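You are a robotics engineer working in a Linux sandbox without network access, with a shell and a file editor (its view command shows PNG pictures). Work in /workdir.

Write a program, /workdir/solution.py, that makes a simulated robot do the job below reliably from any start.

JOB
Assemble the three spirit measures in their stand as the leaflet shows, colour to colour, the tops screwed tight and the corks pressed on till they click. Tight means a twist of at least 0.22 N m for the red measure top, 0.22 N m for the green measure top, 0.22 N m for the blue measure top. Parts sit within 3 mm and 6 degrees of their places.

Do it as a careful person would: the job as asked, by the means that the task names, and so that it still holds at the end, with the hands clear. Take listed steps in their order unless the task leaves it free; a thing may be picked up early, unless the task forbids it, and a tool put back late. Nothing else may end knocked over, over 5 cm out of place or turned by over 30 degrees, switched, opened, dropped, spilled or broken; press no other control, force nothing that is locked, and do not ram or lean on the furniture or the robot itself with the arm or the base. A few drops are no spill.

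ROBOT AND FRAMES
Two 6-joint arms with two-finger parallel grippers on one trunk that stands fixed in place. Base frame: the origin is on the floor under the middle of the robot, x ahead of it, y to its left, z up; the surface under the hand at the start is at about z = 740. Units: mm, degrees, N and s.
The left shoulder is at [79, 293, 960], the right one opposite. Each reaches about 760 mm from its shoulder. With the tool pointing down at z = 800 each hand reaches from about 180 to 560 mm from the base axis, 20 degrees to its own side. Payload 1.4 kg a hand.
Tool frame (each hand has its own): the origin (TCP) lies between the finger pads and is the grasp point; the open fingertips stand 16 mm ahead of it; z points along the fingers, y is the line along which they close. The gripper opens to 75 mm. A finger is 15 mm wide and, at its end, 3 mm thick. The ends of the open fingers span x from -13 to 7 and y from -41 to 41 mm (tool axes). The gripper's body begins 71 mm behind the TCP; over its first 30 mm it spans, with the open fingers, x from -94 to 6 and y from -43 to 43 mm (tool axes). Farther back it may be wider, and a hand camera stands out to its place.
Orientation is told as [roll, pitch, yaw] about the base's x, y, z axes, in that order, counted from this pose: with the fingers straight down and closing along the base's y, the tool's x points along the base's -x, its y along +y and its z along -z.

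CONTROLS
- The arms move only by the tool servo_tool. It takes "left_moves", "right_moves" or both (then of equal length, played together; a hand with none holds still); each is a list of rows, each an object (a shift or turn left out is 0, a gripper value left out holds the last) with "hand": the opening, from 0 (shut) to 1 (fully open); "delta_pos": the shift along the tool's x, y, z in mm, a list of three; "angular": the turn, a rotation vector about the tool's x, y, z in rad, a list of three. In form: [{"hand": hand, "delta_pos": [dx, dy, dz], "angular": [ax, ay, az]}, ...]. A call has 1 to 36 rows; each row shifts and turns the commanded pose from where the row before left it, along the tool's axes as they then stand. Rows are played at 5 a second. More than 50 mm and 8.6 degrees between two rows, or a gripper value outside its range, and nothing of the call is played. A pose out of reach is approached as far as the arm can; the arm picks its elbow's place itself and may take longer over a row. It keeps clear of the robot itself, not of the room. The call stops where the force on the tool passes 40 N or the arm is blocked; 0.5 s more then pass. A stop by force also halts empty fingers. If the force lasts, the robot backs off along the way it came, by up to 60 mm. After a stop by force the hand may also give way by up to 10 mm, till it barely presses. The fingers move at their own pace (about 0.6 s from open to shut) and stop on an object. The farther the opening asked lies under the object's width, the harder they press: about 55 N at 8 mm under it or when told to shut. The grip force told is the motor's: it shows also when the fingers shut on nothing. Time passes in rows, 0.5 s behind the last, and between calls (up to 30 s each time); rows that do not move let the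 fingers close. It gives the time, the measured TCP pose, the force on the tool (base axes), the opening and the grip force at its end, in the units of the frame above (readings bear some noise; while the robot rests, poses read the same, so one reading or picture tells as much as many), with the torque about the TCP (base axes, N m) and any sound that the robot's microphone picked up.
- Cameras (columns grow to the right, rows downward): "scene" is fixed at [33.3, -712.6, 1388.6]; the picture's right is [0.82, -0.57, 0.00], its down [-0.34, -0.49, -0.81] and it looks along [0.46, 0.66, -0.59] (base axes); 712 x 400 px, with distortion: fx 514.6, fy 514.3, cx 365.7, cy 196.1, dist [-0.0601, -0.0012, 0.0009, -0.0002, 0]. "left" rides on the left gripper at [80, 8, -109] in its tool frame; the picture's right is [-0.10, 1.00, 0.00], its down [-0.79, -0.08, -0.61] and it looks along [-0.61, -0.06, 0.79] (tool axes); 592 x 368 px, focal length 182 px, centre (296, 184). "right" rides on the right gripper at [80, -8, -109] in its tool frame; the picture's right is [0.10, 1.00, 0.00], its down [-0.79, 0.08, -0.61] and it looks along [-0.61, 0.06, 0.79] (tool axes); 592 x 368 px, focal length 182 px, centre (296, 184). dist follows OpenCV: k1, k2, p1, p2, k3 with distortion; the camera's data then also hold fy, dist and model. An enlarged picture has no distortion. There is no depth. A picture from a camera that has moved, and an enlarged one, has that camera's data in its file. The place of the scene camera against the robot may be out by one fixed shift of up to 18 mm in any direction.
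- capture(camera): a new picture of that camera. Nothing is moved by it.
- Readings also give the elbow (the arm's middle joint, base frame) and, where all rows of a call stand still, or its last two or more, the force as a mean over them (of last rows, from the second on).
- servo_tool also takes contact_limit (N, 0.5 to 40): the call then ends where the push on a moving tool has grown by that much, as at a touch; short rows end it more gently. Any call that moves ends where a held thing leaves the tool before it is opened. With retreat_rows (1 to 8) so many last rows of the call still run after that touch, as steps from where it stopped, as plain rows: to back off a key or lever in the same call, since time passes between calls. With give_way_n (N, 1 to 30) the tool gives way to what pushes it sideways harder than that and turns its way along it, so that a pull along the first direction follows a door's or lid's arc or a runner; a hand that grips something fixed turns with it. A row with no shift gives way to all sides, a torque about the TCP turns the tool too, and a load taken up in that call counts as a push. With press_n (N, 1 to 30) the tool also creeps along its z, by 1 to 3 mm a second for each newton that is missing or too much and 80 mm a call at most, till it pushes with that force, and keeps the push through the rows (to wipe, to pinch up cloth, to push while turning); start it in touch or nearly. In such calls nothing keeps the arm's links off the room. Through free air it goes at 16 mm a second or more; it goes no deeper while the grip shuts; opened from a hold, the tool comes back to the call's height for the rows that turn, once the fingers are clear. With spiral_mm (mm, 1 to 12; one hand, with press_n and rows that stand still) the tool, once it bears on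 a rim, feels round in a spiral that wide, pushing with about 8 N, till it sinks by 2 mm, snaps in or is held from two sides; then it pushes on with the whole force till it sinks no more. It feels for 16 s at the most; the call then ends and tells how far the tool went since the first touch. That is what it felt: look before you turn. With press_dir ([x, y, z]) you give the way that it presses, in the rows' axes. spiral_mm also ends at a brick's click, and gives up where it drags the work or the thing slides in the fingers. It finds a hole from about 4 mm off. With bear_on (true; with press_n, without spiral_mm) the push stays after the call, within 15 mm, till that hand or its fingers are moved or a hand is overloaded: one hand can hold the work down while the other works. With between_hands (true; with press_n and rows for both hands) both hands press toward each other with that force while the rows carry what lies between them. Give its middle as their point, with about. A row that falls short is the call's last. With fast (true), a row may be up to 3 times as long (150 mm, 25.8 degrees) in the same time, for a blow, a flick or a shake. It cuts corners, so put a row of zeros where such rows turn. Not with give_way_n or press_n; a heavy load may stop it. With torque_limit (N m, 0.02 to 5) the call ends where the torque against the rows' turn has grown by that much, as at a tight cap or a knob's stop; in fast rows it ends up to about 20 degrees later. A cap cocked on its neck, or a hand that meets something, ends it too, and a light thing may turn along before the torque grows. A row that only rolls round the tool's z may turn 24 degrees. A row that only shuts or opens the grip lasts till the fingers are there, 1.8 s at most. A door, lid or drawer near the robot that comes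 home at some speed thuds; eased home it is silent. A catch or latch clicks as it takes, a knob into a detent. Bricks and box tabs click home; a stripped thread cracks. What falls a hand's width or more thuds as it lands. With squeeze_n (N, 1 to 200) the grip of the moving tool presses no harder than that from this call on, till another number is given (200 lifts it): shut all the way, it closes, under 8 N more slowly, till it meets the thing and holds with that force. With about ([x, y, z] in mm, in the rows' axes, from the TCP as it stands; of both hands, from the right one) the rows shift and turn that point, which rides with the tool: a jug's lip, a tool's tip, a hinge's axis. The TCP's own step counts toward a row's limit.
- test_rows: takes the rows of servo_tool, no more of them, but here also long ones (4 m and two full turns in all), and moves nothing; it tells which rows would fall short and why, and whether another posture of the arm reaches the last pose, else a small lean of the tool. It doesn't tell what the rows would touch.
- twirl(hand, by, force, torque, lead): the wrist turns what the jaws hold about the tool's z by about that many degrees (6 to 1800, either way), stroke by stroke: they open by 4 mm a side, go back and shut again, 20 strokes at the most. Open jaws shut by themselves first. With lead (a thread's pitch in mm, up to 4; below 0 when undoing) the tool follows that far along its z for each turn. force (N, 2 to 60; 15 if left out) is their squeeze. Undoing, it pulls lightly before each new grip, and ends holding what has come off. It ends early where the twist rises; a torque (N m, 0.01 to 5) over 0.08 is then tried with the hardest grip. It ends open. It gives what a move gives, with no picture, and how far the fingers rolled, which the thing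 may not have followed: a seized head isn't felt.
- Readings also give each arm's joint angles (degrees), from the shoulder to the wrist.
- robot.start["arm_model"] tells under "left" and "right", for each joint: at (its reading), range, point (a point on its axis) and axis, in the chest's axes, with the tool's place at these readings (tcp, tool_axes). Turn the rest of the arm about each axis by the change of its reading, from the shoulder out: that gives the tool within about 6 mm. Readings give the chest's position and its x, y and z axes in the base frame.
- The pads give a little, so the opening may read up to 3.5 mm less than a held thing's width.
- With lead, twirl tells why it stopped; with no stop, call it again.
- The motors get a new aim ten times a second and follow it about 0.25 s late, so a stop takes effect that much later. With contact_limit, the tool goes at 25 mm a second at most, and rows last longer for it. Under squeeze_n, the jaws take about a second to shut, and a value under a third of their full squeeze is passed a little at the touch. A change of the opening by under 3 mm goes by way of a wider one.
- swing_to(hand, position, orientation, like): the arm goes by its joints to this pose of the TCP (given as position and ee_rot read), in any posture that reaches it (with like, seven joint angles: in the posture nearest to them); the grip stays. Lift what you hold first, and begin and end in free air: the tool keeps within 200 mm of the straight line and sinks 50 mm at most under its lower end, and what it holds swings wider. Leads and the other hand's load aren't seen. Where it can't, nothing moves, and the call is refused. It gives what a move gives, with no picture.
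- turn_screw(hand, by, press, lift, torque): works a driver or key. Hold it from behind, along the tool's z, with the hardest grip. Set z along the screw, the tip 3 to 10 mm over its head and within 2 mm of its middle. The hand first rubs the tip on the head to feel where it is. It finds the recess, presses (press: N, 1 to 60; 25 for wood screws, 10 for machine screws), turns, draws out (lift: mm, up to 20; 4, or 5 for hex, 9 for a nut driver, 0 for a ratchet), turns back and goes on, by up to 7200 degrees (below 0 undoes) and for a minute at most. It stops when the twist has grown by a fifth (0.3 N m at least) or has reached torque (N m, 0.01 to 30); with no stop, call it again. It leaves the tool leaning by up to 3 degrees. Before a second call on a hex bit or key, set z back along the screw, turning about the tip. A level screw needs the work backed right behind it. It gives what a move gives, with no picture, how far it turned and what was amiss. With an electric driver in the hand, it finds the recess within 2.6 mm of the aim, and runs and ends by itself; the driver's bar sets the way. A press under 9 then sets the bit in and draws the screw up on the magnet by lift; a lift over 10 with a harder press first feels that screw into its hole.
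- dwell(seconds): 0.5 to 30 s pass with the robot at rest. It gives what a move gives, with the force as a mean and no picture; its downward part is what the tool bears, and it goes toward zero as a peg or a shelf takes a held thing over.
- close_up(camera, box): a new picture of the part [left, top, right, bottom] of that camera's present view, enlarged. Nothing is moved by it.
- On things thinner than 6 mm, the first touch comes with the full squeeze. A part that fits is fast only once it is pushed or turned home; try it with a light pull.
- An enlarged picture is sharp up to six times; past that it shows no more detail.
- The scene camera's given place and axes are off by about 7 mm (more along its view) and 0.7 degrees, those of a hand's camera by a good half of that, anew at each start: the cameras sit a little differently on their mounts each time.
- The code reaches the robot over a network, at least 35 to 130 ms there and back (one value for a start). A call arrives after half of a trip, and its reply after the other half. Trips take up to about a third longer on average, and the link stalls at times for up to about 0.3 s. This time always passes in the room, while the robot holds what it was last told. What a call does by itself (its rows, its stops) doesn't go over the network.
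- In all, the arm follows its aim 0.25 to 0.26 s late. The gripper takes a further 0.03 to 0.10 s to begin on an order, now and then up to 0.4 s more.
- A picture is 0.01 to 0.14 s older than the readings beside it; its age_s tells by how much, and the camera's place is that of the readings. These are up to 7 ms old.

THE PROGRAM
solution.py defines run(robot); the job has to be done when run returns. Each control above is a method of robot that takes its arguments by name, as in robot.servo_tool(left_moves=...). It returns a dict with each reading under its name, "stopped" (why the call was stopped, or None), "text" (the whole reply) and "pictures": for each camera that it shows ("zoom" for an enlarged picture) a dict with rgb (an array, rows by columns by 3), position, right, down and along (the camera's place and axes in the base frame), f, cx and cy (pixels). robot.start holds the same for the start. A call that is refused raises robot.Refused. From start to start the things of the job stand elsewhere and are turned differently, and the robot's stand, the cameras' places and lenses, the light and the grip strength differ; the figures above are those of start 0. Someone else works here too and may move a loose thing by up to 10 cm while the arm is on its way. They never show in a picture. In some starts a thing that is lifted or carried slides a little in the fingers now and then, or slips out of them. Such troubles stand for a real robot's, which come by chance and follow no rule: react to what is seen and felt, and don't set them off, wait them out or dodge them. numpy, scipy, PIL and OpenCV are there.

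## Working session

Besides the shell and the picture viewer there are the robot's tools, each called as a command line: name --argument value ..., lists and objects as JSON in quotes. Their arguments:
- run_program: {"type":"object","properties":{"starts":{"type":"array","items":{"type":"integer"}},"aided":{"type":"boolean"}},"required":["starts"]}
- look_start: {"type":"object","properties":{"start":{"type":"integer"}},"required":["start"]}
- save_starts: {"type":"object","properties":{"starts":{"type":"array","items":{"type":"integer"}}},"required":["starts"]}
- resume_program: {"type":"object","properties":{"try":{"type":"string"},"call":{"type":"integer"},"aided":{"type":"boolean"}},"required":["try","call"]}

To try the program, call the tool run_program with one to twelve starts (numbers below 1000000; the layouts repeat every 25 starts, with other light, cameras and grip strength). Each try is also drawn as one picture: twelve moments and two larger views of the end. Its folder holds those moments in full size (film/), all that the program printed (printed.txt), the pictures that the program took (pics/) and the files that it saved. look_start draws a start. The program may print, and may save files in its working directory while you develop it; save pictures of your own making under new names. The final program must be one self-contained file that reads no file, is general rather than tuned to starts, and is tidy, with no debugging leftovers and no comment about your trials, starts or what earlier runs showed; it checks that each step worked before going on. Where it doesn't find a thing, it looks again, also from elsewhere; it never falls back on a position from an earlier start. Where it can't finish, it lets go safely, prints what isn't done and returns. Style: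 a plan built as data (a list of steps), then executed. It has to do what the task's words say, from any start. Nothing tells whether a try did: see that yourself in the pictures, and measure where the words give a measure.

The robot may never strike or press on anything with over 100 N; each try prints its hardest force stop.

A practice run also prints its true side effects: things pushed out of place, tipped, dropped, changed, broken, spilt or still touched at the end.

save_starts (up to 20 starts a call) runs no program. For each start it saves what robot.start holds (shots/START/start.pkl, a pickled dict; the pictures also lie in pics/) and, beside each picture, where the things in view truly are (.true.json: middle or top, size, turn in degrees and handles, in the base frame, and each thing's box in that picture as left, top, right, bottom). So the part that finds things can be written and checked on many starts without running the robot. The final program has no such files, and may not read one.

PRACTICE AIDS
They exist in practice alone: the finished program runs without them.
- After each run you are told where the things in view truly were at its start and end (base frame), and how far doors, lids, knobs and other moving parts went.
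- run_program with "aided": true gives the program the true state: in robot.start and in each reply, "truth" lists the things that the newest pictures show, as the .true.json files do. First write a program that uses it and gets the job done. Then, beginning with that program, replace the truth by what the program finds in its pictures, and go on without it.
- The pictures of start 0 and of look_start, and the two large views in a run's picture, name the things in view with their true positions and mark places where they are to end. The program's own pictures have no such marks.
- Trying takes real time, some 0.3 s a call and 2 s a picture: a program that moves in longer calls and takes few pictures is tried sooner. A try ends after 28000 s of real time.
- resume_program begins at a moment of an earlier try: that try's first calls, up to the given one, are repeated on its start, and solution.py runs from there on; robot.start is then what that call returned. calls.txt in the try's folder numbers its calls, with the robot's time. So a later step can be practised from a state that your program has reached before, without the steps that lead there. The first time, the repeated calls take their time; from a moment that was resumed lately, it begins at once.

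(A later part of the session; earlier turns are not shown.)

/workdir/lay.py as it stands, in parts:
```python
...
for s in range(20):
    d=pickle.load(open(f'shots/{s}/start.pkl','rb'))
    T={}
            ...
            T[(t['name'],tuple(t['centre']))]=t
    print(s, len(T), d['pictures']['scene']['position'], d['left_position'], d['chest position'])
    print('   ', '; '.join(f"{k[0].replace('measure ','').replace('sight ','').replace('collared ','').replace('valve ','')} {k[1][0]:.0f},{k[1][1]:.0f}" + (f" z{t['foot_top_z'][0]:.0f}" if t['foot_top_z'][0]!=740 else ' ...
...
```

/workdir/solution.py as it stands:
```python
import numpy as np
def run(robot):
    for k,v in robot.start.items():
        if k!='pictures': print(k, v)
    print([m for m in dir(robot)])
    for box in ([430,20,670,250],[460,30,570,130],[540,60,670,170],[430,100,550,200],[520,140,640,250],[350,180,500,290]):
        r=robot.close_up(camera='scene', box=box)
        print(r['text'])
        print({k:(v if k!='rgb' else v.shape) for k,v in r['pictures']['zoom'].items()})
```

View /workdir/pics/lay0.png

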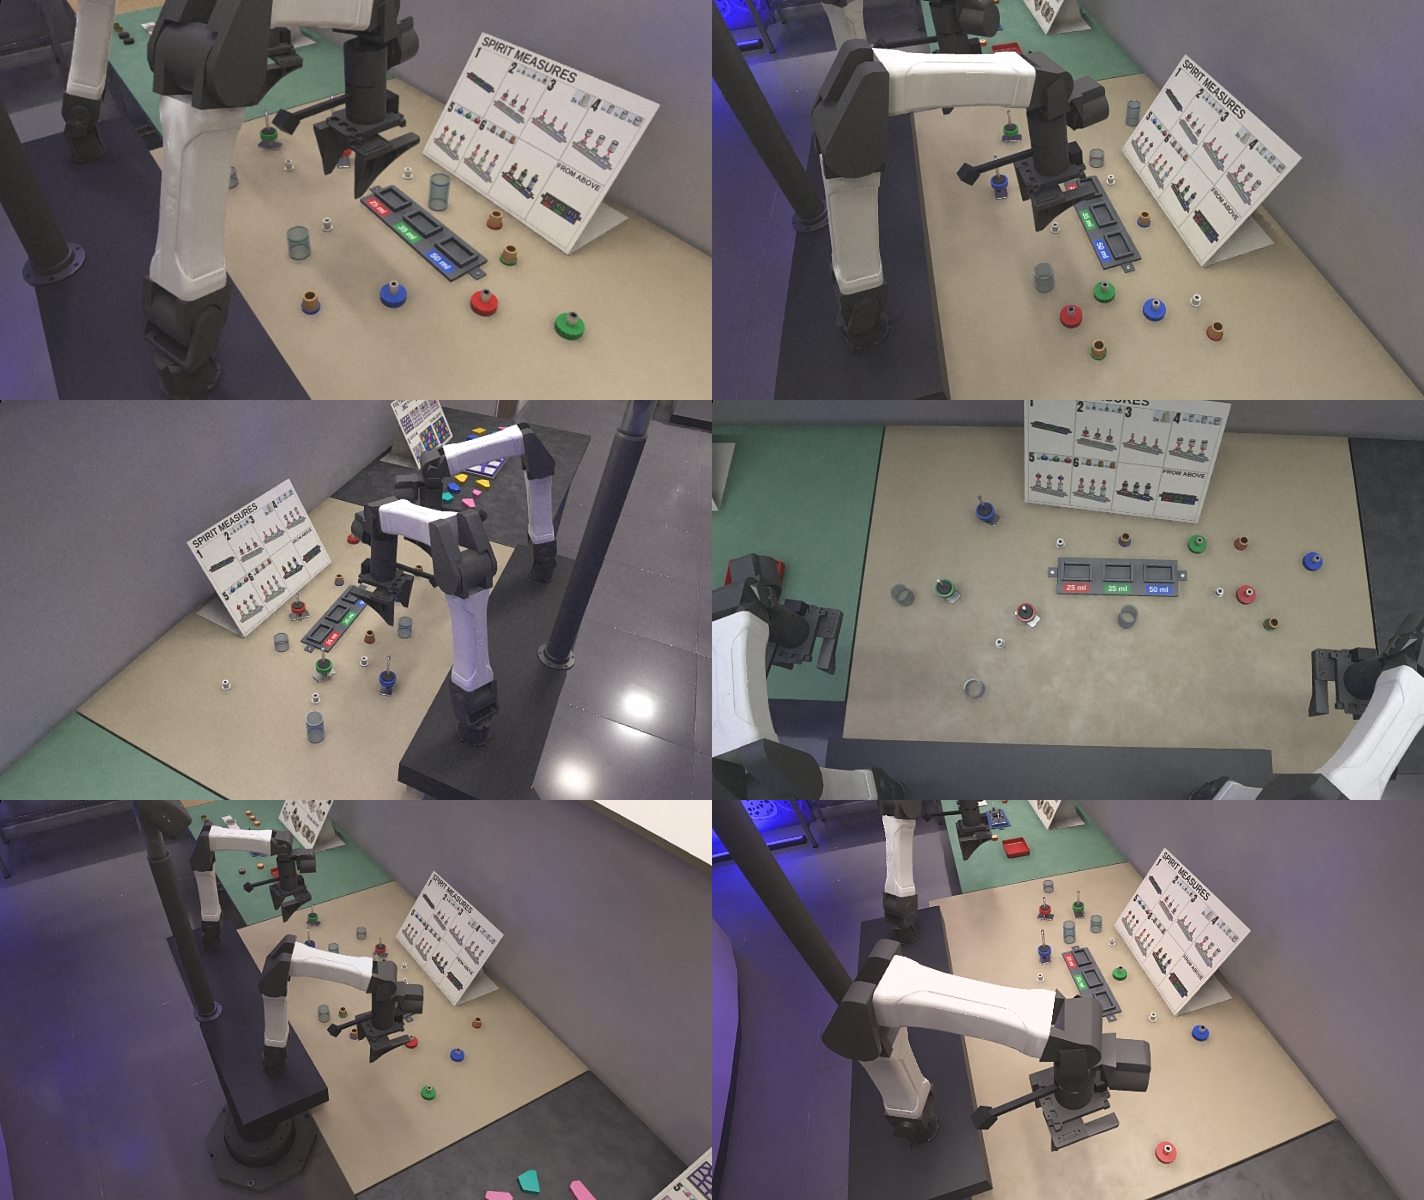

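```bash
cd /workdir; mkdir -p dev; cat > dev/kin.py <<'EOF'
import numpy as np
from scipy.spatial.transform import Rotation as Rot
DOWN = np.diag([-1.0, 1.0, -1.0])
def rotvec(v): return Rot.from_rotvec(np.asarray(v,float)).as_matrix()
def rotlog(R): return Rot.from_matrix(R).as_rotvec()
class Chain:
    def __init__(self, model, chest):
        keep=[i for i,a in enumerate(model['axis']) if np.linalg.norm(a)>0.5]
        self.keep=keep
        self.at=np.radians(np.array(model['at'])[keep])
        self.lim=np.radians(np.array(model['range'])[keep])
        self.pt=np.array(model['point'])[keep]+chest
        ax=np.array(model['axis'])[keep]; self.ax=ax/np.linalg.norm(ax,axis=1)[:,None]
        self.tcp=np.array(model['tcp'])+chest
        self.R0=Rot.from_matrix(np.array(model['tool_axes']).T).as_matrix()
    def fk(self,q):
        R=np.eye(3); t=np.zeros(3); P=[];A=[]
        for a,p,d in zip(self.ax,self.pt,q-self.at):
            P.append(R@p+t);A.append(R@a)
            Rj=rotvec(a*d); t=t+R@(p-Rj@p); R=R@Rj
        return R@self.tcp+t, R@self.R0, np.array(P), np.array(A)
    def ik(self,p,R,q0=None,n=60):
        q=(self.at if q0 is None else q0).copy()
        for i in range(n):
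            pp,RR,P,A=self.fk(q)
            e=np.r_[p-pp,200*rotlog(R@RR.T)]
            if np.linalg.norm(e)<0.05: break
            J=np.vstack([np.cross(A,pp-P).T,200*A.T])
            dq=J.T@np.linalg.solve(J@J.T+25*np.eye(6),e)
            dq*=min(1,0.4/np.abs(dq).max())
            q=np.clip(q+dq,self.lim[:,0],self.lim[:,1])
        return q,np.linalg.norm(e)
def toolR(heading,lean):
    return rotvec([0,0,np.radians(heading)])@rotvec([0,-np.radians(lean),0])@DOWN
EOF
cat > k1.py <<'EOF'
import sys; sys.path.insert(0,'dev')
from kin import *
import pickle
np.set_printoptions(precision=1,suppress=True,linewidth=150)
d=pickle.load(open('shots/0/start.pkl','rb'))
C=Chain(d['arm_model']['right'],np.array(d['chest position']))
p,R,P,A=C.fk(np.radians([0,0,90,90,90,0.])); print(p,R,P,A,sep='\n')
for s in (3,5,16):
    e=pickle.load(open(f'shots/{s}/start.pkl','rb'))
    print(C.fk(np.radians(np.array(e['right_joint angles'])[C.keep]))[0], e['right_position'], e['right_ee_rot'])
for z in (755,800,850,900,950):
    out=[]
    for lean in (0,15,30,45,60,75,90):
        ok=[]
        q=None
        for r in range(150,800,10):
            q1,e=C.ik(np.array([60+r,-300,z]),toolR(0,lean),q)
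            if e<0.5: ok.append(r); q=q1
        out.append(f'{lean}:{min(ok)}-{max(ok)}' if ok else f'{lean}:none')
    print(z,out)
# stand
import cv2
for s in range(20):
    d=pickle.load(open(f'shots/{s}/start.pkl','rb')); c=d['pictures']['scene']
    xs=np.arange(900,150,-2.0); ys=np.arange(650,-650,-2.0)
    X,Y=np.meshgrid(xs,ys,indexing='ij'); Pw=np.stack([X,Y,X*0+745],-1)-c['position']
    u=Pw@c['right']/(Pw@c['along']); v=Pw@c['down']/(Pw@c['along']); r2=u*u+v*v; k=c.get('dist',[0]*5)
    f=1+k[0]*r2+k[1]*r2*r2
    im=cv2.remap(c['rgb'],(u*f*c['f']+c['cx']).astype('f4'),(v*f*c['f']+c['cy']).astype('f4'),cv2.INTER_LINEAR)
    im=np.ascontiguousarray(im[:,:,::-1])
    for sy in (300,-300):
        for r in (490,600,700): cv2.circle(im,(int((650-sy)/2),int((900-60)/2)),r//2,(0,255,255),1)
    cv2.putText(im,str(s),(5,25),0,0.9,(255,255,255),2)
    cv2.imwrite(f'pics/top{s}.png',im)
ims=[cv2.resize(cv2.imread(f'pics/top{s}.png'),None,fx=0.6,fy=0.6,interpolation=cv2.INTER_AREA) for s in range(20)]
cv2.imwrite('pics/tops.png',np.vstack([np.hstack(ims[i:i+4]) for i in range(0,20,4)]))
EOF
python3 k1.py
```

```text
[ 280.9 -300.1 1043.7]
[[-1.  0. -0.]
 [ 0.  1. -0.]
 [ 0. -0. -1.]]
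[[  59.9 -300.   919.1]
 [  79.9 -300.   960. ]
 [  79.9 -300.  1224. ]
 [ 325.  -300.  1284. ]
 [ 364.4 -300.  1210. ]
 [ 324.9 -300.  1174.7]]
[[ 0.  0.  1.]
 [ 0.  1.  0.]
 [ 0.  1. -0.]
 [ 0.  1. -0.]
 [-1.  0.  0.]
 [-0. -0. -1.]]
[ 225.5 -493.5 1018.7] [225.9, -493.4, 1018.6] [-0.6, 0.0, -0.8]
[ 286.4 -418.9  976.1] [286.6, -418.8, 976.1] [-0.4, 1.5, -0.7]
[ 262.   -63.8 1005.5] [262.2, -63.7, 1005.7] [0.9, 0.4, 1.1]
755 ['0:150-490', '15:150-550', '30:190-610', '45:250-670', '60:320-720', '75:460-740', '90:580-750']
800 ['0:150-480', '15:150-540', '30:150-610', '45:240-670', '60:300-720', '75:420-750', '90:560-760']
850 ['0:150-470', '15:150-530', '30:150-600', '45:150-660', '60:280-720', '75:340-750', '90:530-770']
900 ['0:150-450', '15:150-520', '30:150-590', '45:150-650', '60:180-710', '75:320-750', '90:470-770']
950 ['0:150-410', '15:150-500', '30:150-560', '45:150-630', '60:160-700', '75:220-740', '90:340-770']
```

View /workdir/pics/tops.png

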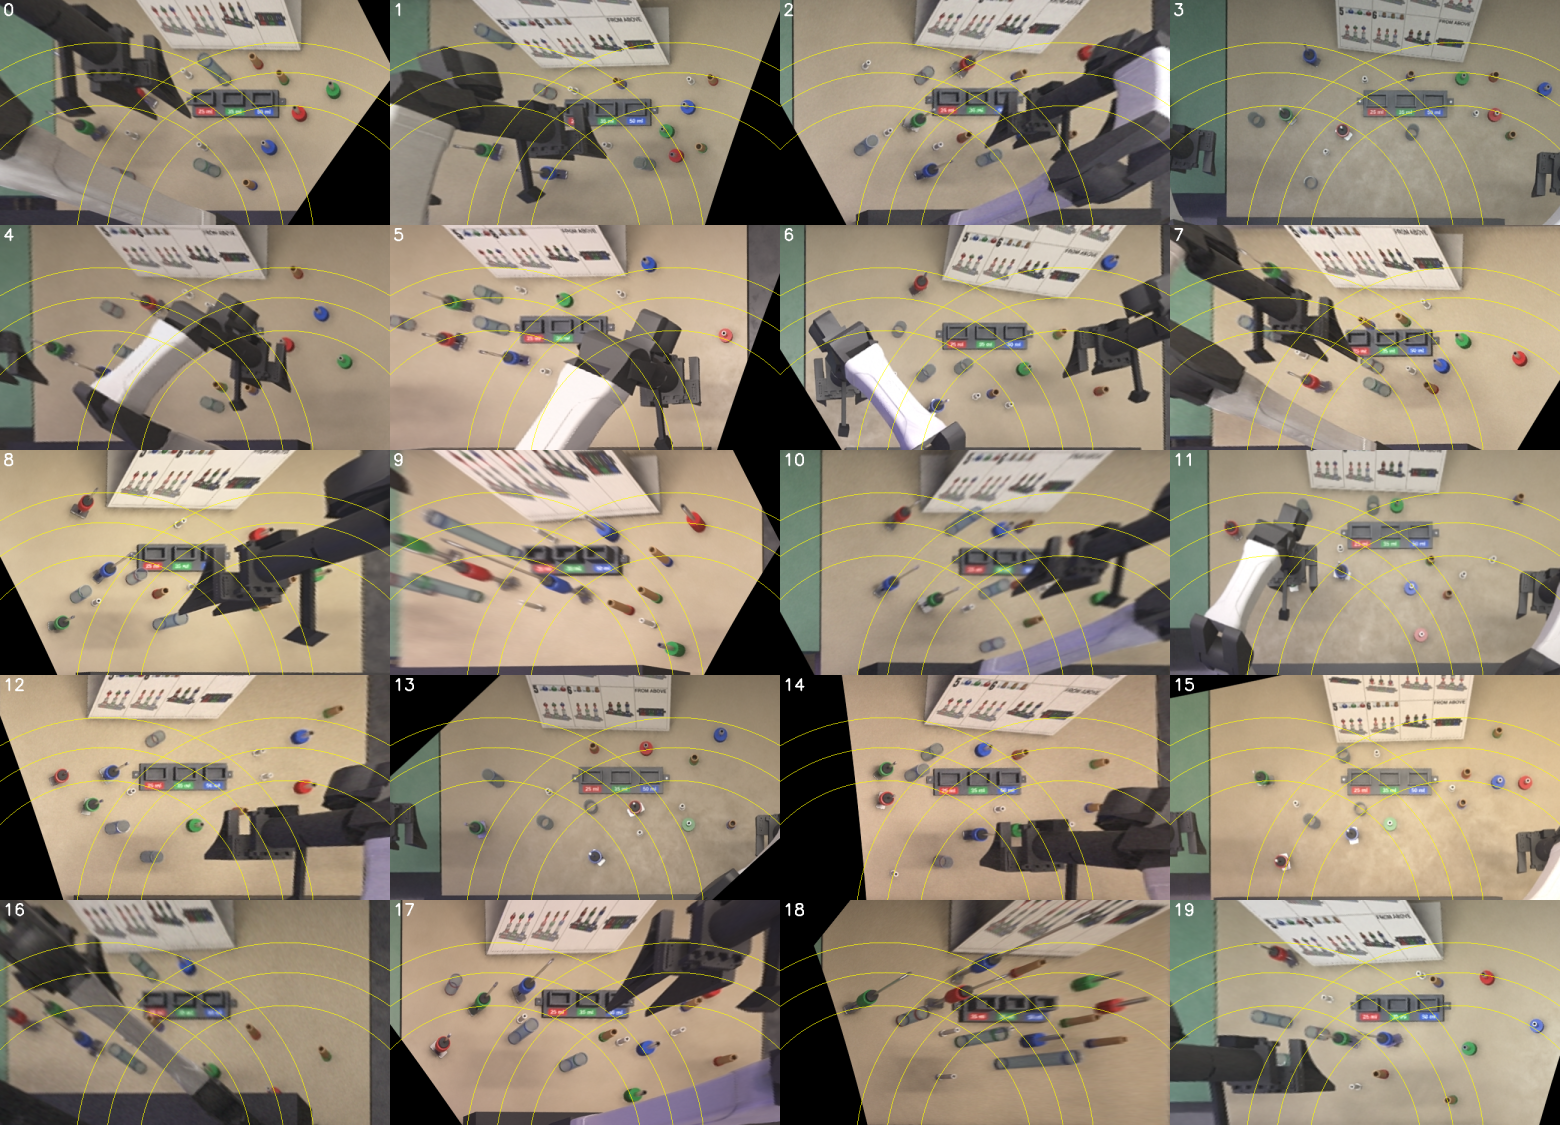

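```bash
cd /workdir; cat > dev/base.py <<'EOF'
import pickle, time
np.set_printoptions(precision=2,suppress=True,linewidth=170)
def read_R(rpy): return Rot.from_euler('xyz',rpy,degrees=True).as_matrix()@DOWN
def rows_between(p0,R0,p1,R1,step=30,turn=6,hand=None):
    w=rotlog(R0.T@R1)
    n=max(1,int(np.ceil(max(np.linalg.norm(p1-p0)/step,np.degrees(np.linalg.norm(w))/turn))))
    rows=[]
    for i in range(n):
        R=R0@rotvec(w*i/n)
        r={'delta_pos':(R.T@(p1-p0)/n).tolist(),'angular':(w/n).tolist()}
        if hand is not None: r['hand']=hand
        rows.append(r)
    return rows
def project(c,P):
    d=np.asarray(P)-c['position']; z=d@c['along']
    return np.stack([d@c['right']/z*c['f']+c['cx'],d@c['down']/z*c['f']+c['cy']],-1)
EOF
cat > e1.py <<'EOF'
def run(robot):
    st={'r':robot.start}
    def pose(s): return np.array(st['r'][s+'_position']),read_R(st['r'][s+'_ee_rot'])
    cmd={s:pose(s) for s in('left','right')}
    log=[]
    def go(s,p,R,**k):
        t=time.time()
        rows=rows_between(*cmd[s],np.array(p,float),R)
        r=robot.servo_tool(**{s+'_moves':rows},**k); st['r']=r; cmd[s]=(np.array(p,float),R)
        pp,RR=pose(s)
        print(s,'to',np.array(p),'err',pp-p,np.degrees(rotlog(RR@R.T)),'F',r[s+'_contact_force'],r[s+'_wrist_torque'],r['stopped'],r['clock'],len(rows),list(r.get('pictures',{})),round(time.time()-t,2))
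        return r
    def zoom(s,P,half):
        c=robot.capture(camera=s)['pictures'][s]
        u=project(c,P); h=half*c['f']/np.linalg.norm(P-c['position'])
        t=time.time()
        r=robot.close_up(camera=s,box=[int(u[0]-h*1.6),int(u[1]-h),int(u[0]+h*1.6),int(u[1]+h)])
        print(r['text'],time.time()-t)
    r=go('right',[396,-251,900],toolR(0,15))
    print(r['text']); print(r.keys())
    for i in range(3): go('right',[396,-251,900],toolR(0,15))
    for s,P,top,h in (('right',[396,-251,757],774,35),('right',[274,-191,754],768,35),('right',[398,-37,750],761,30),('right',[321,-67,764],789,45),('left',[444,307,788],836,65)):
        P=np.array(P,float)
        hd=np.degrees(np.arctan2(P[1]-(300 if s=='left' else -300),P[0]-60))
        for lean,dz in ((15,60),(40,40)):
            go(s,[P[0],P[1],top+dz],toolR(hd,lean))
            zoom(s,P,h)
        go(s,[P[0],P[1],930],toolR(hd,15))
        if P[1]==-67: go('right',[350,-250,950],toolR(0,15))
EOF
cat dev/kin.py dev/base.py e1.py > solution.py
```

```text
(no output)
```

run_program --starts '[0]'

```text
start 0: the program ran to its end; ended at 32 s after 40 calls; force stops 0; side effects: none; picture: runs/003_start0/film.png
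truly, at the start (base frame, mm): red measure body middle [551.0, 147.0, 781.0], turned 62.0 degrees; valve spool middle [398.0, -37.0, 750.0], turned -161.0 degrees; short sight glass middle [299.0, 213.0, 758.0], turned 167.0 degrees; green measure body middle [444.0, 307.0, 788.0], turned 127.0 degrees; valve spool middle [434.0, 190.0, 750.0], turned 124.0 degrees; medium sight glass middle [321.0, -67.0, 764.0], turned -39.0 degrees; blue measure body middle [592.0, 253.0, 797.0], turned -84.0 degrees; valve spool middle [634.0, 13.0, 750.0], turned -103.0 degrees; tall sight glass middle [621.0, -103.0, 774.0], turned 26.0 degrees; red measure top middle [507.0, -350.0, 757.0], turned 80.0 degrees; red collared cork middle [673.0, -212.0, 754.0], turned 45.0 degrees; green measure top middle [583.0, -461.0, 757.0], turned 41.0 degrees; green collared cork middle [622.0, -297.0, 754.0], turned 148.0 degrees; blue measure top middle [396.0, -251.0, 757.0], turned -26.0 degrees; blue collared cork middle [274.0, -191.0, 754.0], turned -133.0 degrees
truly, at the end (base frame, mm): red measure body middle [551.0, 147.0, 781.0], turned 62.0 degrees; valve spool middle [398.0, -37.0, 750.0], turned -161.0 degrees; short sight glass middle [299.0, 213.0, 758.0], turned 167.0 degrees; green measure body middle [444.0, 307.0, 788.0], turned 127.0 degrees; valve spool middle [434.0, 190.0, 750.0], turned 124.0 degrees; medium sight glass middle [321.0, -67.0, 764.0], turned -39.0 degrees; blue measure body middle [592.0, 253.0, 797.0], turned -84.0 degrees; valve spool middle [634.0, 13.0, 750.0], turned -103.0 degrees; tall sight glass middle [621.0, -103.0, 774.0], turned 26.0 degrees; red measure top middle [507.0, -350.0, 757.0], turned 80.0 degrees; red collared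 cork middle [673.0, -212.0, 754.0], turned 45.0 degrees; green measure top middle [583.0, -461.0, 757.0], turned 41.0 degrees; green collared cork middle [622.0, -297.0, 754.0], turned 148.0 degrees; blue measure top middle [396.0, -251.0, 757.0], turned -26.0 degrees; blue collared cork middle [274.0, -191.0, 754.0], turned -133.0 degrees
t to [ 396. -251.  814.] err [-11.2  -1.8 -10.4] [-0.64  4.05 -0.86] F [2.5, 0.2, -1.2] [-0.01, 0.02, -0.07] None 6.7 5 [] 0.96
4.72 times; it has an f, cx and cy of its own 0.7033193111419678
right to [ 396. -251.  930.] err [11.7  1.5  2.9] [ 0.29 -4.1  -0.58] F [-2.6, 0.2, -1.1] [-0.03, -0.04, -0.07] None 8.5 5 [] 1.3
right to [ 274. -191.  828.] err [-4.9 -4.4 -2.1] [-1.49  2.27  0.24] F [2.4, 1.0, 0.5] [0.0, 0.01, 0.02] None 10.3 6 [] 1.45
5.58 times; it has an f, cx and cy of its own 0.5972003936767578
right to [ 274. -191.  808.] err [-1.1 -2.2  5.7] [-5.1   9.41  0.14] F [3.1, 1.4, -0.3] [-0.05, 0.03, 0.02] None 11.9 5 [] 1.11
4.91 times; it has an f, cx and cy of its own 0.6902921199798584
right to [ 274. -191.  930.] err [18.1  6.6  5.1] [-3.64  6.67  0.27] F [-1.5, -2.0, -1.5] [0.01, -0.02, 0.04] None 13.8 5 [] 1.43
right to [398. -37. 821.] err [ -1.5  -5.2 -17.9] [-4.52  7.74 -1.08] F [-3.1, -2.8, 0.4] [-0.08, -0.01, -0.01] None 16.0 8 [] 1.4
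6.13 times; it has an f, cx and cy of its own 0.5686178207397461
right to [398. -37. 801.] err [-12.5 -13.2 -36.9] [-7.2  11.48 -0.91] F [1.8, 1.5, -2.0] [-0.02, 0.0, -0.02] None 17.8 5 [] 0.92
5.26 times; it has an f, cx and cy of its own 0.644268274307251
right to [398. -37. 930.] err [ 21.9  11.  -16.3] [-2.58  5.33 -1.03] F [-4.3, -3.5, -0.7] [0.0, -0.08, -0.03] None 19.6 5 [] 1.0
right to [321. -67. 849.] err [  3.4  -1.9 -16. ] [-5.94  9.54 -1.16] F [3.7, 2.7, 0.0] [-0.05, 0.01, -0.03] None 21.2 4 [] 1.18
4.33 times; it has an f, cx and cy of its own 0.5922572612762451
right to [321. -67. 829.] err [ -3.8  -7.6 -17.4] [-6.91 10.55 -0.74] F [2.6, 2.3, -0.4] [-0.03, -0.01, 0.01] None 23.0 5 [] 0.89
3.76 times; it has an f, cx and cy of its own 0.6275463104248047
right to [321. -67. 930.] err [24.7 14.3 -5.8] [-1.61  4.83 -1.02] F [-2.9, -2.0, 0.3] [0.03, -0.04, -0.02] None 24.8 5 [] 1.39
right to [ 350 -250  950] err [24.9 14.  -6. ] [-3.6   8.33  1.54] F [2.6, 0.4, -0.3] [0.08, 0.0, 0.0] None 26.8 7 [] 1.41
left to [444. 307. 896.] err [-2.   0.4 10. ] [ 0.49 -0.19  1.39] F [0.0, -0.1, 0.7] [-0.01, 0.01, 0.0] None 28.5 6 [] 1.7
3.54 times; it has an f, cx and cy of its own 0.6374521255493164
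left to [444. 307. 876.] err [-10.5   0.4 -11.2] [-0.03  4.2   0.82] F [2.5, -0.6, -0.9] [0.0, 0.03, 0.08] None 30.3 5 [] 1.11
2.83 times; it has an f, cx and cy of its own 0.671074390411377
left to [444. 307. 930.] err [9.8 0.4 4.8] [ 0.47 -3.69  0.67] F [-2.8, -0.2, -0.8] [0.0, -0.01, 0.06] None 32.1 5 [] 0.99
```

```bash
cd /workdir; d=$(ls -d runs/* | tail -1); cat $d/printed.txt; ls $d/pics | grep png | tr '\n' ' '
```

```text
right to [ 396 -251  900] err [-8.5  2.8 -5.6] [ 0.33  3.4  -1.23] F [3.7, 0.6, -0.3] [0.08, 0.01, -0.02] None 1.4 4 [] 1.25
clock: 1.4
left_position: [356.6, 175.2, 958.8]
left_ee_rot: [0.4, -0.7, -0.6]
left_contact_force: [1.4, -0.2, -0.3]
left_wrist_torque: [0.01, 0.0, -0.02]
left_finger_gap: 75.1
left_grasp_force: 0.0
left_joint angles: [20.5, 19.6, 0.0, 86.2, 73.6, 90.7, 19.9]
left_elbow: [162.0, 261.9, 1209.0]
right_position: [387.5, -248.2, 894.4]
right_ee_rot: [0.3, -11.6, -1.3]
right_contact_force: [3.7, 0.6, -0.3]
right_wrist_torque: [0.08, 0.01, -0.02]
right_finger_gap: 75.1
right_grasp_force: 0.0
right_joint angles: [8.6, 14.5, 0.0, 107.0, 47.1, 91.7, 9.6]
right_elbow: [145.0, -287.2, 1215.8]
right joints allow a turn about the tool's z of: [110.0, -130.0]
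chest position: [-0.1, -0.0, 960.0]
chest axes: [[1.0, 0.0, 0.0], [0.0, 1.0, 0.0], [0.0, 0.0, 1.0]]
dict_keys(['stopped', 'text', 'clock', 'left_position', 'left_ee_rot', 'left_contact_force', 'left_wrist_torque', 'left_finger_gap', 'left_grasp_force', 'left_joint angles', 'left_elbow', 'right_position', 'right_ee_rot', 'right_contact_force', 'right_wrist_torque', 'right_finger_gap', 'right_grasp_force', 'right_joint angles', 'right_elbow', "right joints allow a turn about the tool's z of", 'chest position', 'chest axes', 'pictures'])
right to [ 396 -251  900] err [-0.8  3.2 -4.6] [ 0.4  1.5 -0.7] F [3.0, 1.4, -0.4] [0.08, 0.06, -0.05] None 2.2 1 [] 0.67
right to [ 396 -251  900] err [-0.8  3.1 -4.6] [ 0.4  1.5 -0.7] F [3.5, 1.0, -0.2] [0.0, 0.04, -0.05] None 3.0 1 [] 0.68
right to [ 396 -251  900] err [-0.9  3.1 -4.7] [ 0.4  1.6 -0.7] F [2.6, 0.6, -0.5] [0.03, 0.04, -0.04] None 3.8 1 [] 0.64
right to [ 396. -251.  834.] err [-1.7 -0.5  7.3] [-0.56  0.53 -1.52] F [0.3, 0.3, 1.5] [-0.03, 0.05, -0.05] None 4.9 3 [] 1.0
5.75 times; it has an f, cx and cy of its own 1.0909051895141602
right to [ 396. -251.  814.] err [-11.2  -1.8 -10.4] [-0.64  4.05 -0.86] F [2.5, 0.2, -1.2] [-0.01, 0.02, -0.07] None 6.7 5 [] 0.96
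4.72 times; it has an f, cx and cy of its own 0.7033193111419678
right to [ 396. -251.  930.] err [11.7  1.5  2.9] [ 0.29 -4.1  -0.58] F [-2.6, 0.2, -1.1] [-0.03, -0.04, -0.07] None 8.5 5 [] 1.3
right to [ 274. -191.  828.] err [-4.9 -4.4 -2.1] [-1.49  2.27  0.24] F [2.4, 1.0, 0.5] [0.0, 0.01, 0.02] None 10.3 6 [] 1.45
5.58 times; it has an f, cx and cy of its own 0.5972003936767578
right to [ 274. -191.  808.] err [-1.1 -2.2  5.7] [-5.1   9.41  0.14] F [3.1, 1.4, -0.3] [-0.05, 0.03, 0.02] None 11.9 5 [] 1.11
4.91 times; it has an f, cx and cy of its own 0.6902921199798584
right to [ 274. -191.  930.] err [18.1  6.6  5.1] [-3.64  6.67  0.27] F [-1.5, -2.0, -1.5] [0.01, -0.02, 0.04] None 13.8 5 [] 1.43
right to [398. -37. 821.] err [ -1.5  -5.2 -17.9] [-4.52  7.74 -1.08] F [-3.1, -2.8, 0.4] [-0.08, -0.01, -0.01] None 16.0 8 [] 1.4
6.13 times; it has an f, cx and cy of its own 0.5686178207397461
right to [398. -37. 801.] err [-12.5 -13.2 -36.9] [-7.2  11.48 -0.91] F [1.8, 1.5, -2.0] [-0.02, 0.0, -0.02] None 17.8 5 [] 0.92
5.26 times; it has an f, cx and cy of its own 0.644268274307251
right to [398. -37. 930.] err [ 21.9  11.  -16.3] [-2.58  5.33 -1.03] F [-4.3, -3.5, -0.7] [0.0, -0.08, -0.03] None 19.6 5 [] 1.0
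right to [321. -67. 849.] err [  3.4  -1.9 -16. ] [-5.94  9.54 -1.16] F [3.7, 2.7, 0.0] [-0.05, 0.01, -0.03] None 21.2 4 [] 1.18
4.33 times; it has an f, cx and cy of its own 0.5922572612762451
right to [321. -67. 829.] err [ -3.8  -7.6 -17.4] [-6.91 10.55 -0.74] F [2.6, 2.3, -0.4] [-0.03, -0.01, 0.01] None 23.0 5 [] 0.89
3.76 times; it has an f, cx and cy of its own 0.6275463104248047
right to [321. -67. 930.] err [24.7 14.3 -5.8] [-1.61  4.83 -1.02] F [-2.9, -2.0, 0.3] [0.03, -0.04, -0.02] None 24.8 5 [] 1.39
right to [ 350 -250  950] err [24.9 14.  -6. ] [-3.6   8.33  1.54] F [2.6, 0.4, -0.3] [0.08, 0.0, 0.0] None 26.8 7 [] 1.41
left to [444. 307. 896.] err [-2.   0.4 10. ] [ 0.49 -0.19  1.39] F [0.0, -0.1, 0.7] [-0.01, 0.01, 0.0] None 28.5 6 [] 1.7
3.54 times; it has an f, cx and cy of its own 0.6374521255493164
left to [444. 307. 876.] err [-10.5   0.4 -11.2] [-0.03  4.2   0.82] F [2.5, -0.6, -0.9] [0.0, 0.03, 0.08] None 30.3 5 [] 1.11
2.83 times; it has an f, cx and cy of its own 0.671074390411377
left to [444. 307. 930.] err [9.8 0.4 4.8] [ 0.47 -3.69  0.67] F [-2.8, -0.2, -0.8] [0.0, -0.01, 0.06] None 32.1 5 [] 0.99
000_left.png 000_right.png 000_scene.png 006_right.png 008_zoom.png 010_right.png 011_zoom.png 015_right.png 016_zoom.png 018_right.png 019_zoom.png 023_right.png 024_zoom.png 026_right.png 027_zoom.png 031_right.png 032_zoom.png 034_right.png 035_zoom.png 040_left.png 041_zoom.png 043_left.png 044_zoom.png 
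```

```bash
cd /workdir; cat > dev/mont.py <<'EOF'
import sys, cv2, numpy as np, os
out=sys.argv[1]; cols=int(sys.argv[2]); sc=float(sys.argv[3]); fs=sys.argv[4:]
ims=[]
for f in fs:
    im=cv2.imread(f)
    if im is None: print('missing',f); continue
    im=cv2.resize(im,None,fx=sc,fy=sc,interpolation=cv2.INTER_AREA)
    cv2.putText(im,os.path.basename(f)[:-4][:40],(3,12),0,0.42,(0,255,255),1); ims.append(im)
H=max(i.shape[0] for i in ims); W=max(i.shape[1] for i in ims)
ims=[cv2.copyMakeBorder(i,0,H-i.shape[0],0,W-i.shape[1],0) for i in ims]
while len(ims)%cols: ims.append(ims[0]*0)
cv2.imwrite(out,np.vstack([np.hstack(ims[i:i+cols]) for i in range(0,len(ims),cols)]))
EOF
d=runs/003_start0/pics; python3 dev/mont.py pics/m.png 3 1 $d/*zoom.png $d/010_right.png $d/043_left.png
```

```text
(no output)
```

View /workdir/pics/m.png

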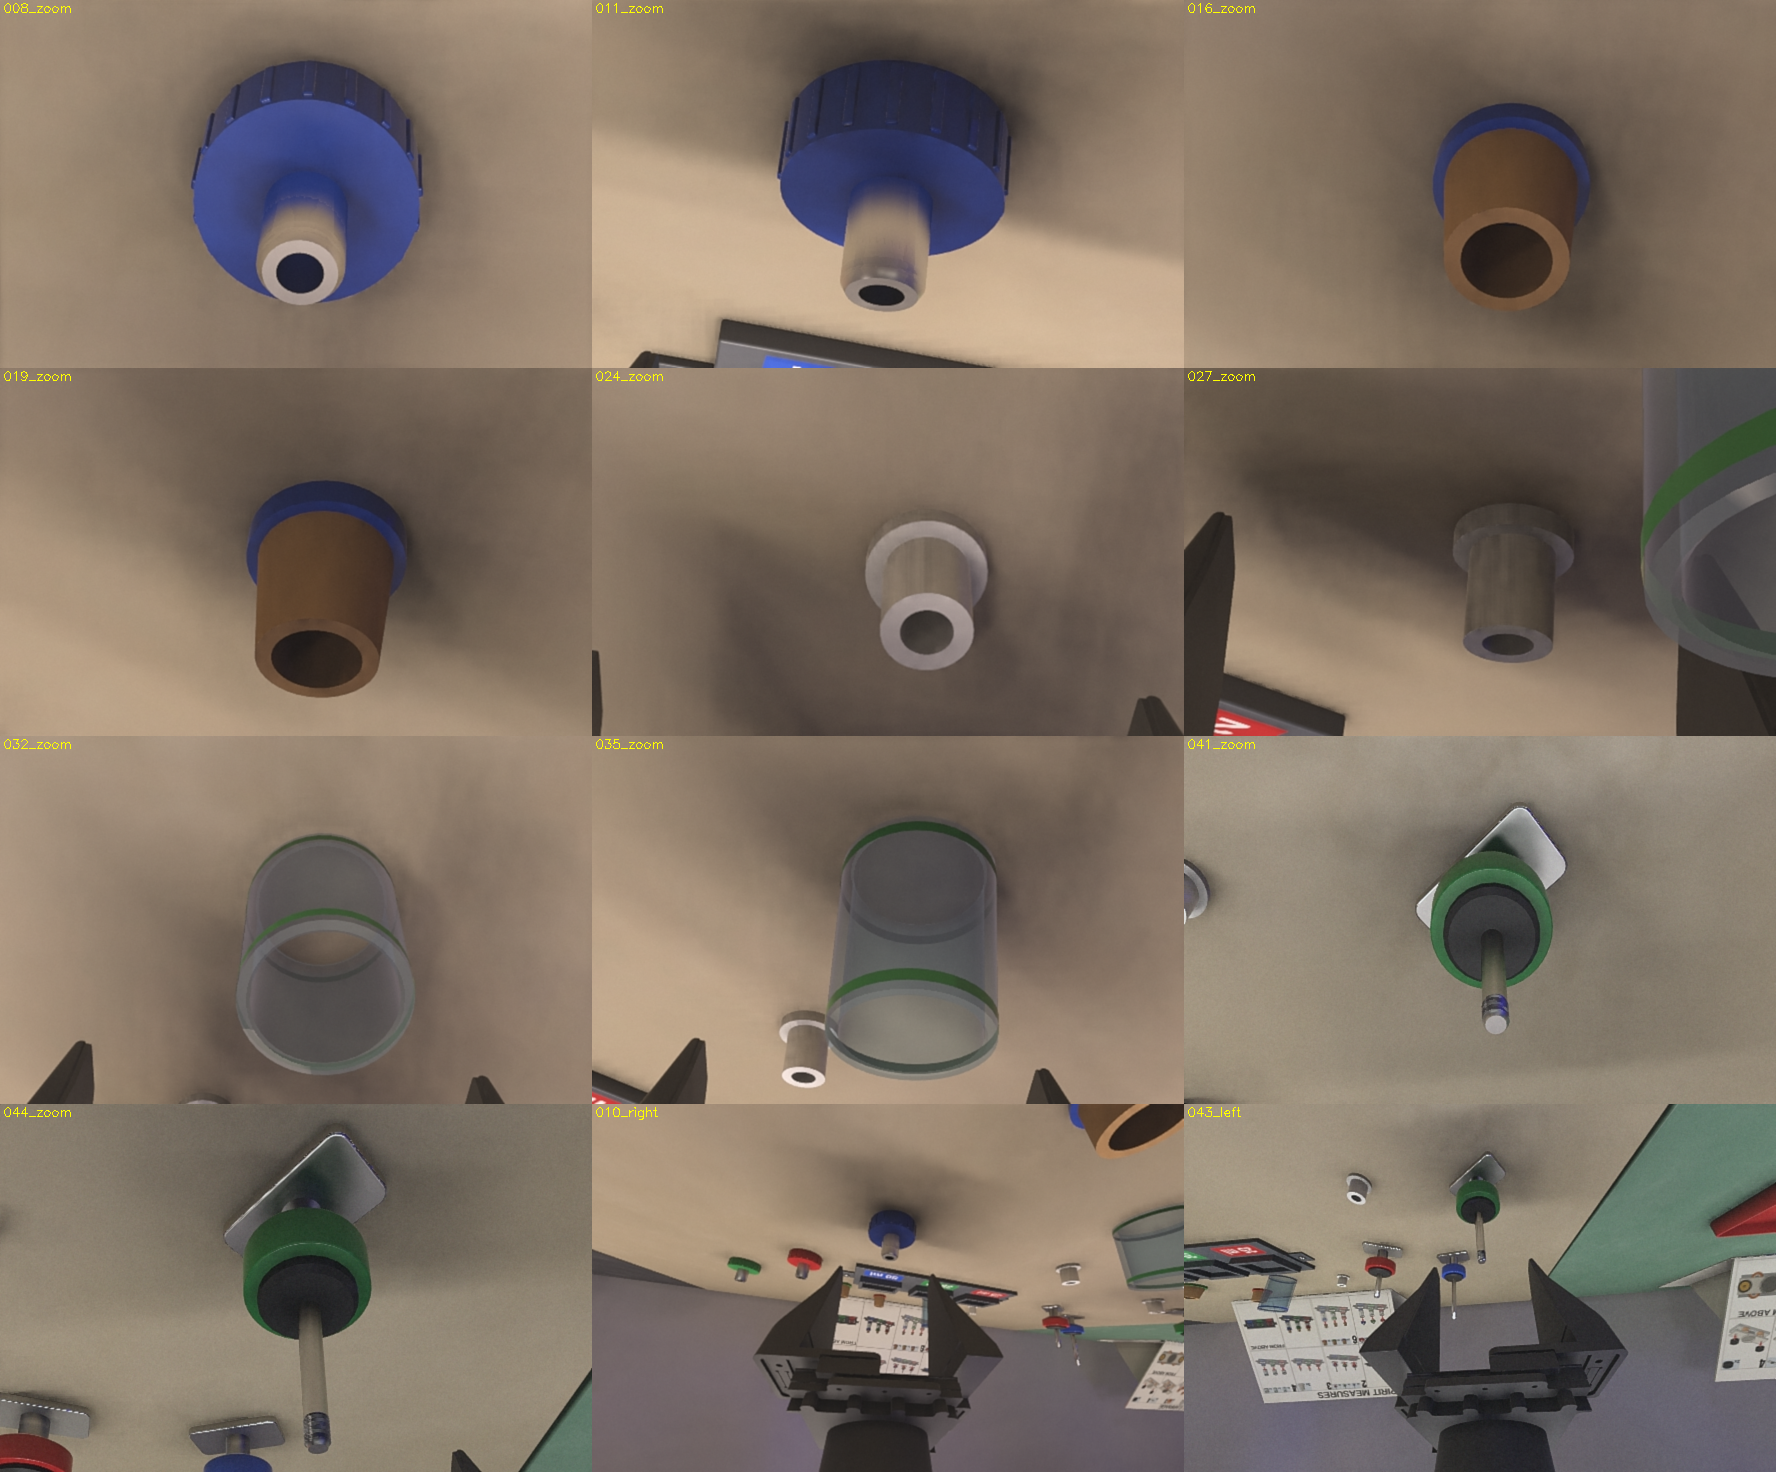

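```bash
cd /workdir; cat > e2.py <<'EOF'
def run(robot):
    st={'r':robot.start}; s='right'
    def pose(): return np.array(st['r'][s+'_position']),read_R(st['r'][s+'_ee_rot'])
    cmd=list(pose())
    def show(tag):
        r=st['r'];pp,RR=pose()
        print(f'{tag:14s}','err',pp-cmd[0],np.degrees(rotlog(RR@cmd[1].T)),'F',r[s+'_contact_force'],r[s+'_wrist_torque'],r['stopped'] or '',r['clock'],[v for i,v in enumerate(r[s+'_joint angles']) if i!=2])
    def go(p,R=None,tag='',pad=0,step=30,**k):
        R=cmd[1] if R is None else R
        rows=rows_between(*cmd,np.array(p,float),R,step=step)+[{}]*pad
        st['r']=robot.servo_tool(**{s+'_moves':rows},**k); cmd[:]=[np.array(p,float),R]
        show(tag)
    def dw(t=0.5):
        st['r']=robot.dwell(seconds=t); show('dwell')
    go([500,-150,930],toolR(20,35),'big'); dw(); dw(); dw(2)
    for i in range(8): go(cmd[0]+[1,0,0],tag='+1x')
    dw()
    for i in range(8): go(cmd[0]+[-1,0,0],tag='-1x')
    dw()
    for i in range(6): go(cmd[0]+[0,2,0],tag='+2y')
    for i in range(6): go(cmd[0]+[0,-2,0],tag='-2y')
    for i in range(6): go(cmd[0]+[0,0,2],tag='+2z')
    for i in range(6): go(cmd[0]+[0,0,-2],tag='-2z')
    for i in range(2):
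        go(cmd[0]+[-100,0,0],tag='-100x',pad=4); dw()
        go(cmd[0]+[100,0,0],tag='+100x',pad=4); dw()
    for i in range(2):
        go(cmd[0]+[-100,0,0],tag='-100x')
        go(cmd[0]+[100,0,0],tag='+100x')
    dw(); dw()
    for i in range(2):
        go(cmd[0]+[0,0,-50],tag='-50z',step=5); dw()
        go(cmd[0]+[0,0,50],tag='+50z',step=5); dw()
EOF
cat dev/kin.py dev/base.py e2.py > solution.py
```

```text
(no output)
```

run_program --starts '[0]'

```text
start 0: the program ran to its end; ended at 76 s after 68 calls; force stops 0; side effects: none; picture: runs/004_start0/film.png
truly, at the start (base frame, mm): red measure body middle [551.0, 147.0, 781.0], turned 62.0 degrees; valve spool middle [398.0, -37.0, 750.0], turned -161.0 degrees; short sight glass middle [299.0, 213.0, 758.0], turned 167.0 degrees; green measure body middle [444.0, 307.0, 788.0], turned 127.0 degrees; valve spool middle [434.0, 190.0, 750.0], turned 124.0 degrees; medium sight glass middle [321.0, -67.0, 764.0], turned -39.0 degrees; blue measure body middle [592.0, 253.0, 797.0], turned -84.0 degrees; valve spool middle [634.0, 13.0, 750.0], turned -103.0 degrees; tall sight glass middle [621.0, -103.0, 774.0], turned 26.0 degrees; red measure top middle [507.0, -350.0, 757.0], turned 80.0 degrees; red collared cork middle [673.0, -212.0, 754.0], turned 45.0 degrees; green measure top middle [583.0, -461.0, 757.0], turned 41.0 degrees; green collared cork middle [622.0, -297.0, 754.0], turned 148.0 degrees; blue measure top middle [396.0, -251.0, 757.0], turned -26.0 degrees; blue collared cork middle [274.0, -191.0, 754.0], turned -133.0 degrees
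truly, at the end (base frame, mm): red measure body middle [551.0, 147.0, 781.0], turned 62.0 degrees; valve spool middle [398.0, -37.0, 750.0], turned -161.0 degrees; short sight glass middle [299.0, 213.0, 758.0], turned 167.0 degrees; green measure body middle [444.0, 307.0, 788.0], turned 127.0 degrees; valve spool middle [434.0, 190.0, 750.0], turned 124.0 degrees; medium sight glass middle [321.0, -67.0, 764.0], turned -39.0 degrees; blue measure body middle [592.0, 253.0, 797.0], turned -84.0 degrees; valve spool middle [634.0, 13.0, 750.0], turned -103.0 degrees; tall sight glass middle [621.0, -103.0, 774.0], turned 26.0 degrees; red measure top middle [507.0, -350.0, 757.0], turned 80.0 degrees; red collared cork middle [673.0, -212.0, 754.0], turned 45.0 degrees; green measure top middle [583.0, -461.0, 757.0], turned 41.0 degrees; green collared cork middle [622.0, -297.0, 754.0], turned 148.0 degrees; blue measure top middle [396.0, -251.0, 757.0], turned -26.0 degrees; blue collared cork middle [274.0, -191.0, 754.0], turned -133.0 degrees; leaflet middle [815.0, -143.0, 873.0], turned -90.0 degrees
   err [ 0.4 -0.3 -2.3] [-0.34  1.15  0.76] F [2.9, 0.8, 0.1] [-0.03, 0.05, 0.06]  49.4 [24.2, 2.9, 117.4, 26.0, 91.8, 2.9]
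dwell          err [ 0.3 -0.3 -2.4] [-0.34  1.15  0.76] F [3.5, 1.2, 0.8] [-0.01, 0.04, 0.11]  50.5 [24.2, 2.9, 117.5, 26.0, 91.8, 2.9]
+100x          err [-2.6  0.1  2.7] [ 0.12 -0.81 -0.72] F [-4.6, -1.1, -1.5] [0.02, -0.07, -0.07]  52.7 [18.9, 20.3, 95.9, 28.0, 89.9, -0.4]
dwell          err [-2.4  0.1  2.8] [ 0.12 -0.81 -0.72] F [-3.8, -0.6, -1.5] [0.0, -0.05, -0.04]  53.7 [18.9, 20.3, 95.9, 28.0, 89.9, -0.4]
-100x          err [-0.8  0.8 -3.7] [-0.37  1.46  1.11] F [2.3, -0.4, 1.1] [-0.03, 0.0, 0.04]  55.1 [24.4, 3.0, 117.5, 26.0, 91.7, 2.8]
+100x          err [-0.9  0.4  4. ] [ 0.35 -1.47 -1.02] F [-3.2, -1.0, -1.5] [0.04, -0.03, -0.07]  56.5 [19.0, 20.0, 96.3, 27.3, 90.2, -0.1]
-100x          err [ 0.   0.2 -3.9] [-0.37  1.46  1.11] F [2.8, 0.6, 1.1] [-0.02, 0.03, 0.07]  57.9 [24.2, 3.1, 117.4, 26.0, 91.6, 2.7]
+100x          err [0.4 0.9 4.3] [ 0.31 -1.59 -1.08] F [-3.2, -0.3, -1.3] [0.02, -0.06, -0.07]  59.3 [19.0, 20.2, 95.9, 27.3, 90.2, -0.1]
dwell          err [-2.2  0.2  3.4] [ 0.12 -0.81 -0.72] F [-3.6, 0.0, -0.8] [0.01, -0.07, -0.01]  60.4 [18.9, 20.3, 95.8, 28.1, 89.9, -0.4]
dwell          err [-2.1  0.2  3.5] [ 0.12 -0.81 -0.72] F [-3.4, -0.6, -1.4] [0.0, -0.06, -0.05]  61.5 [18.9, 20.3, 95.8, 28.1, 89.9, -0.4]
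-50z           err [ 1.3  1.5 13. ] [ 0.15 -0.9  -0.72] F [-0.4, -0.2, 2.1] [-0.02, 0.05, -0.06]  64.1 [19.0, 23.4, 100.9, 19.7, 89.9, -0.4]
dwell          err [ 2.2  1.7 13.4] [ 0.25 -1.18 -0.72] F [0.1, 0.0, 2.1] [-0.01, 0.07, -0.06]  65.2 [19.0, 23.5, 101.0, 19.4, 89.9, -0.4]
+50z           err [ -2.6  -0.3 -18.9] [-0.76  1.64 -0.71] F [-0.3, 1.6, -1.6] [0.0, -0.07, -0.04]  67.7 [18.9, 23.3, 95.7, 27.9, 89.9, -0.4]
dwell          err [ -3.5  -0.6 -19.2] [-0.86  1.92 -0.71] F [-0.4, 0.7, -1.8] [0.01, -0.05, -0.06]  68.8 [18.9, 23.3, 95.7, 28.2, 89.9, -0.4]
-50z           err [ 1.5  1.3 13. ] [ 0.18 -1.   -0.72] F [-0.1, 0.9, 2.0] [-0.02, 0.0, -0.07]  71.4 [18.9, 23.4, 101.0, 19.6, 89.9, -0.4]
dwell          err [ 2.3  1.4 13.1] [ 0.29 -1.28 -0.72] F [-0.2, 0.8, 2.4] [-0.02, 0.06, -0.05]  72.5 [18.9, 23.4, 101.0, 19.3, 89.9, -0.4]
+50z           err [ -3.7  -0.9 -20.4] [-0.86  1.92 -0.71] F [-0.2, 0.0, -1.6] [0.0, -0.02, -0.04]  75.1 [18.8, 23.3, 96.0, 27.8, 89.9, -0.4]
dwell          err [ -4.2  -1.1 -19.9] [-0.9   2.02 -0.71] F [0.1, 1.1, -2.5] [0.02, -0.05, -0.04]  76.2 [18.8, 23.3, 95.8, 28.1, 89.9, -0.4]
```

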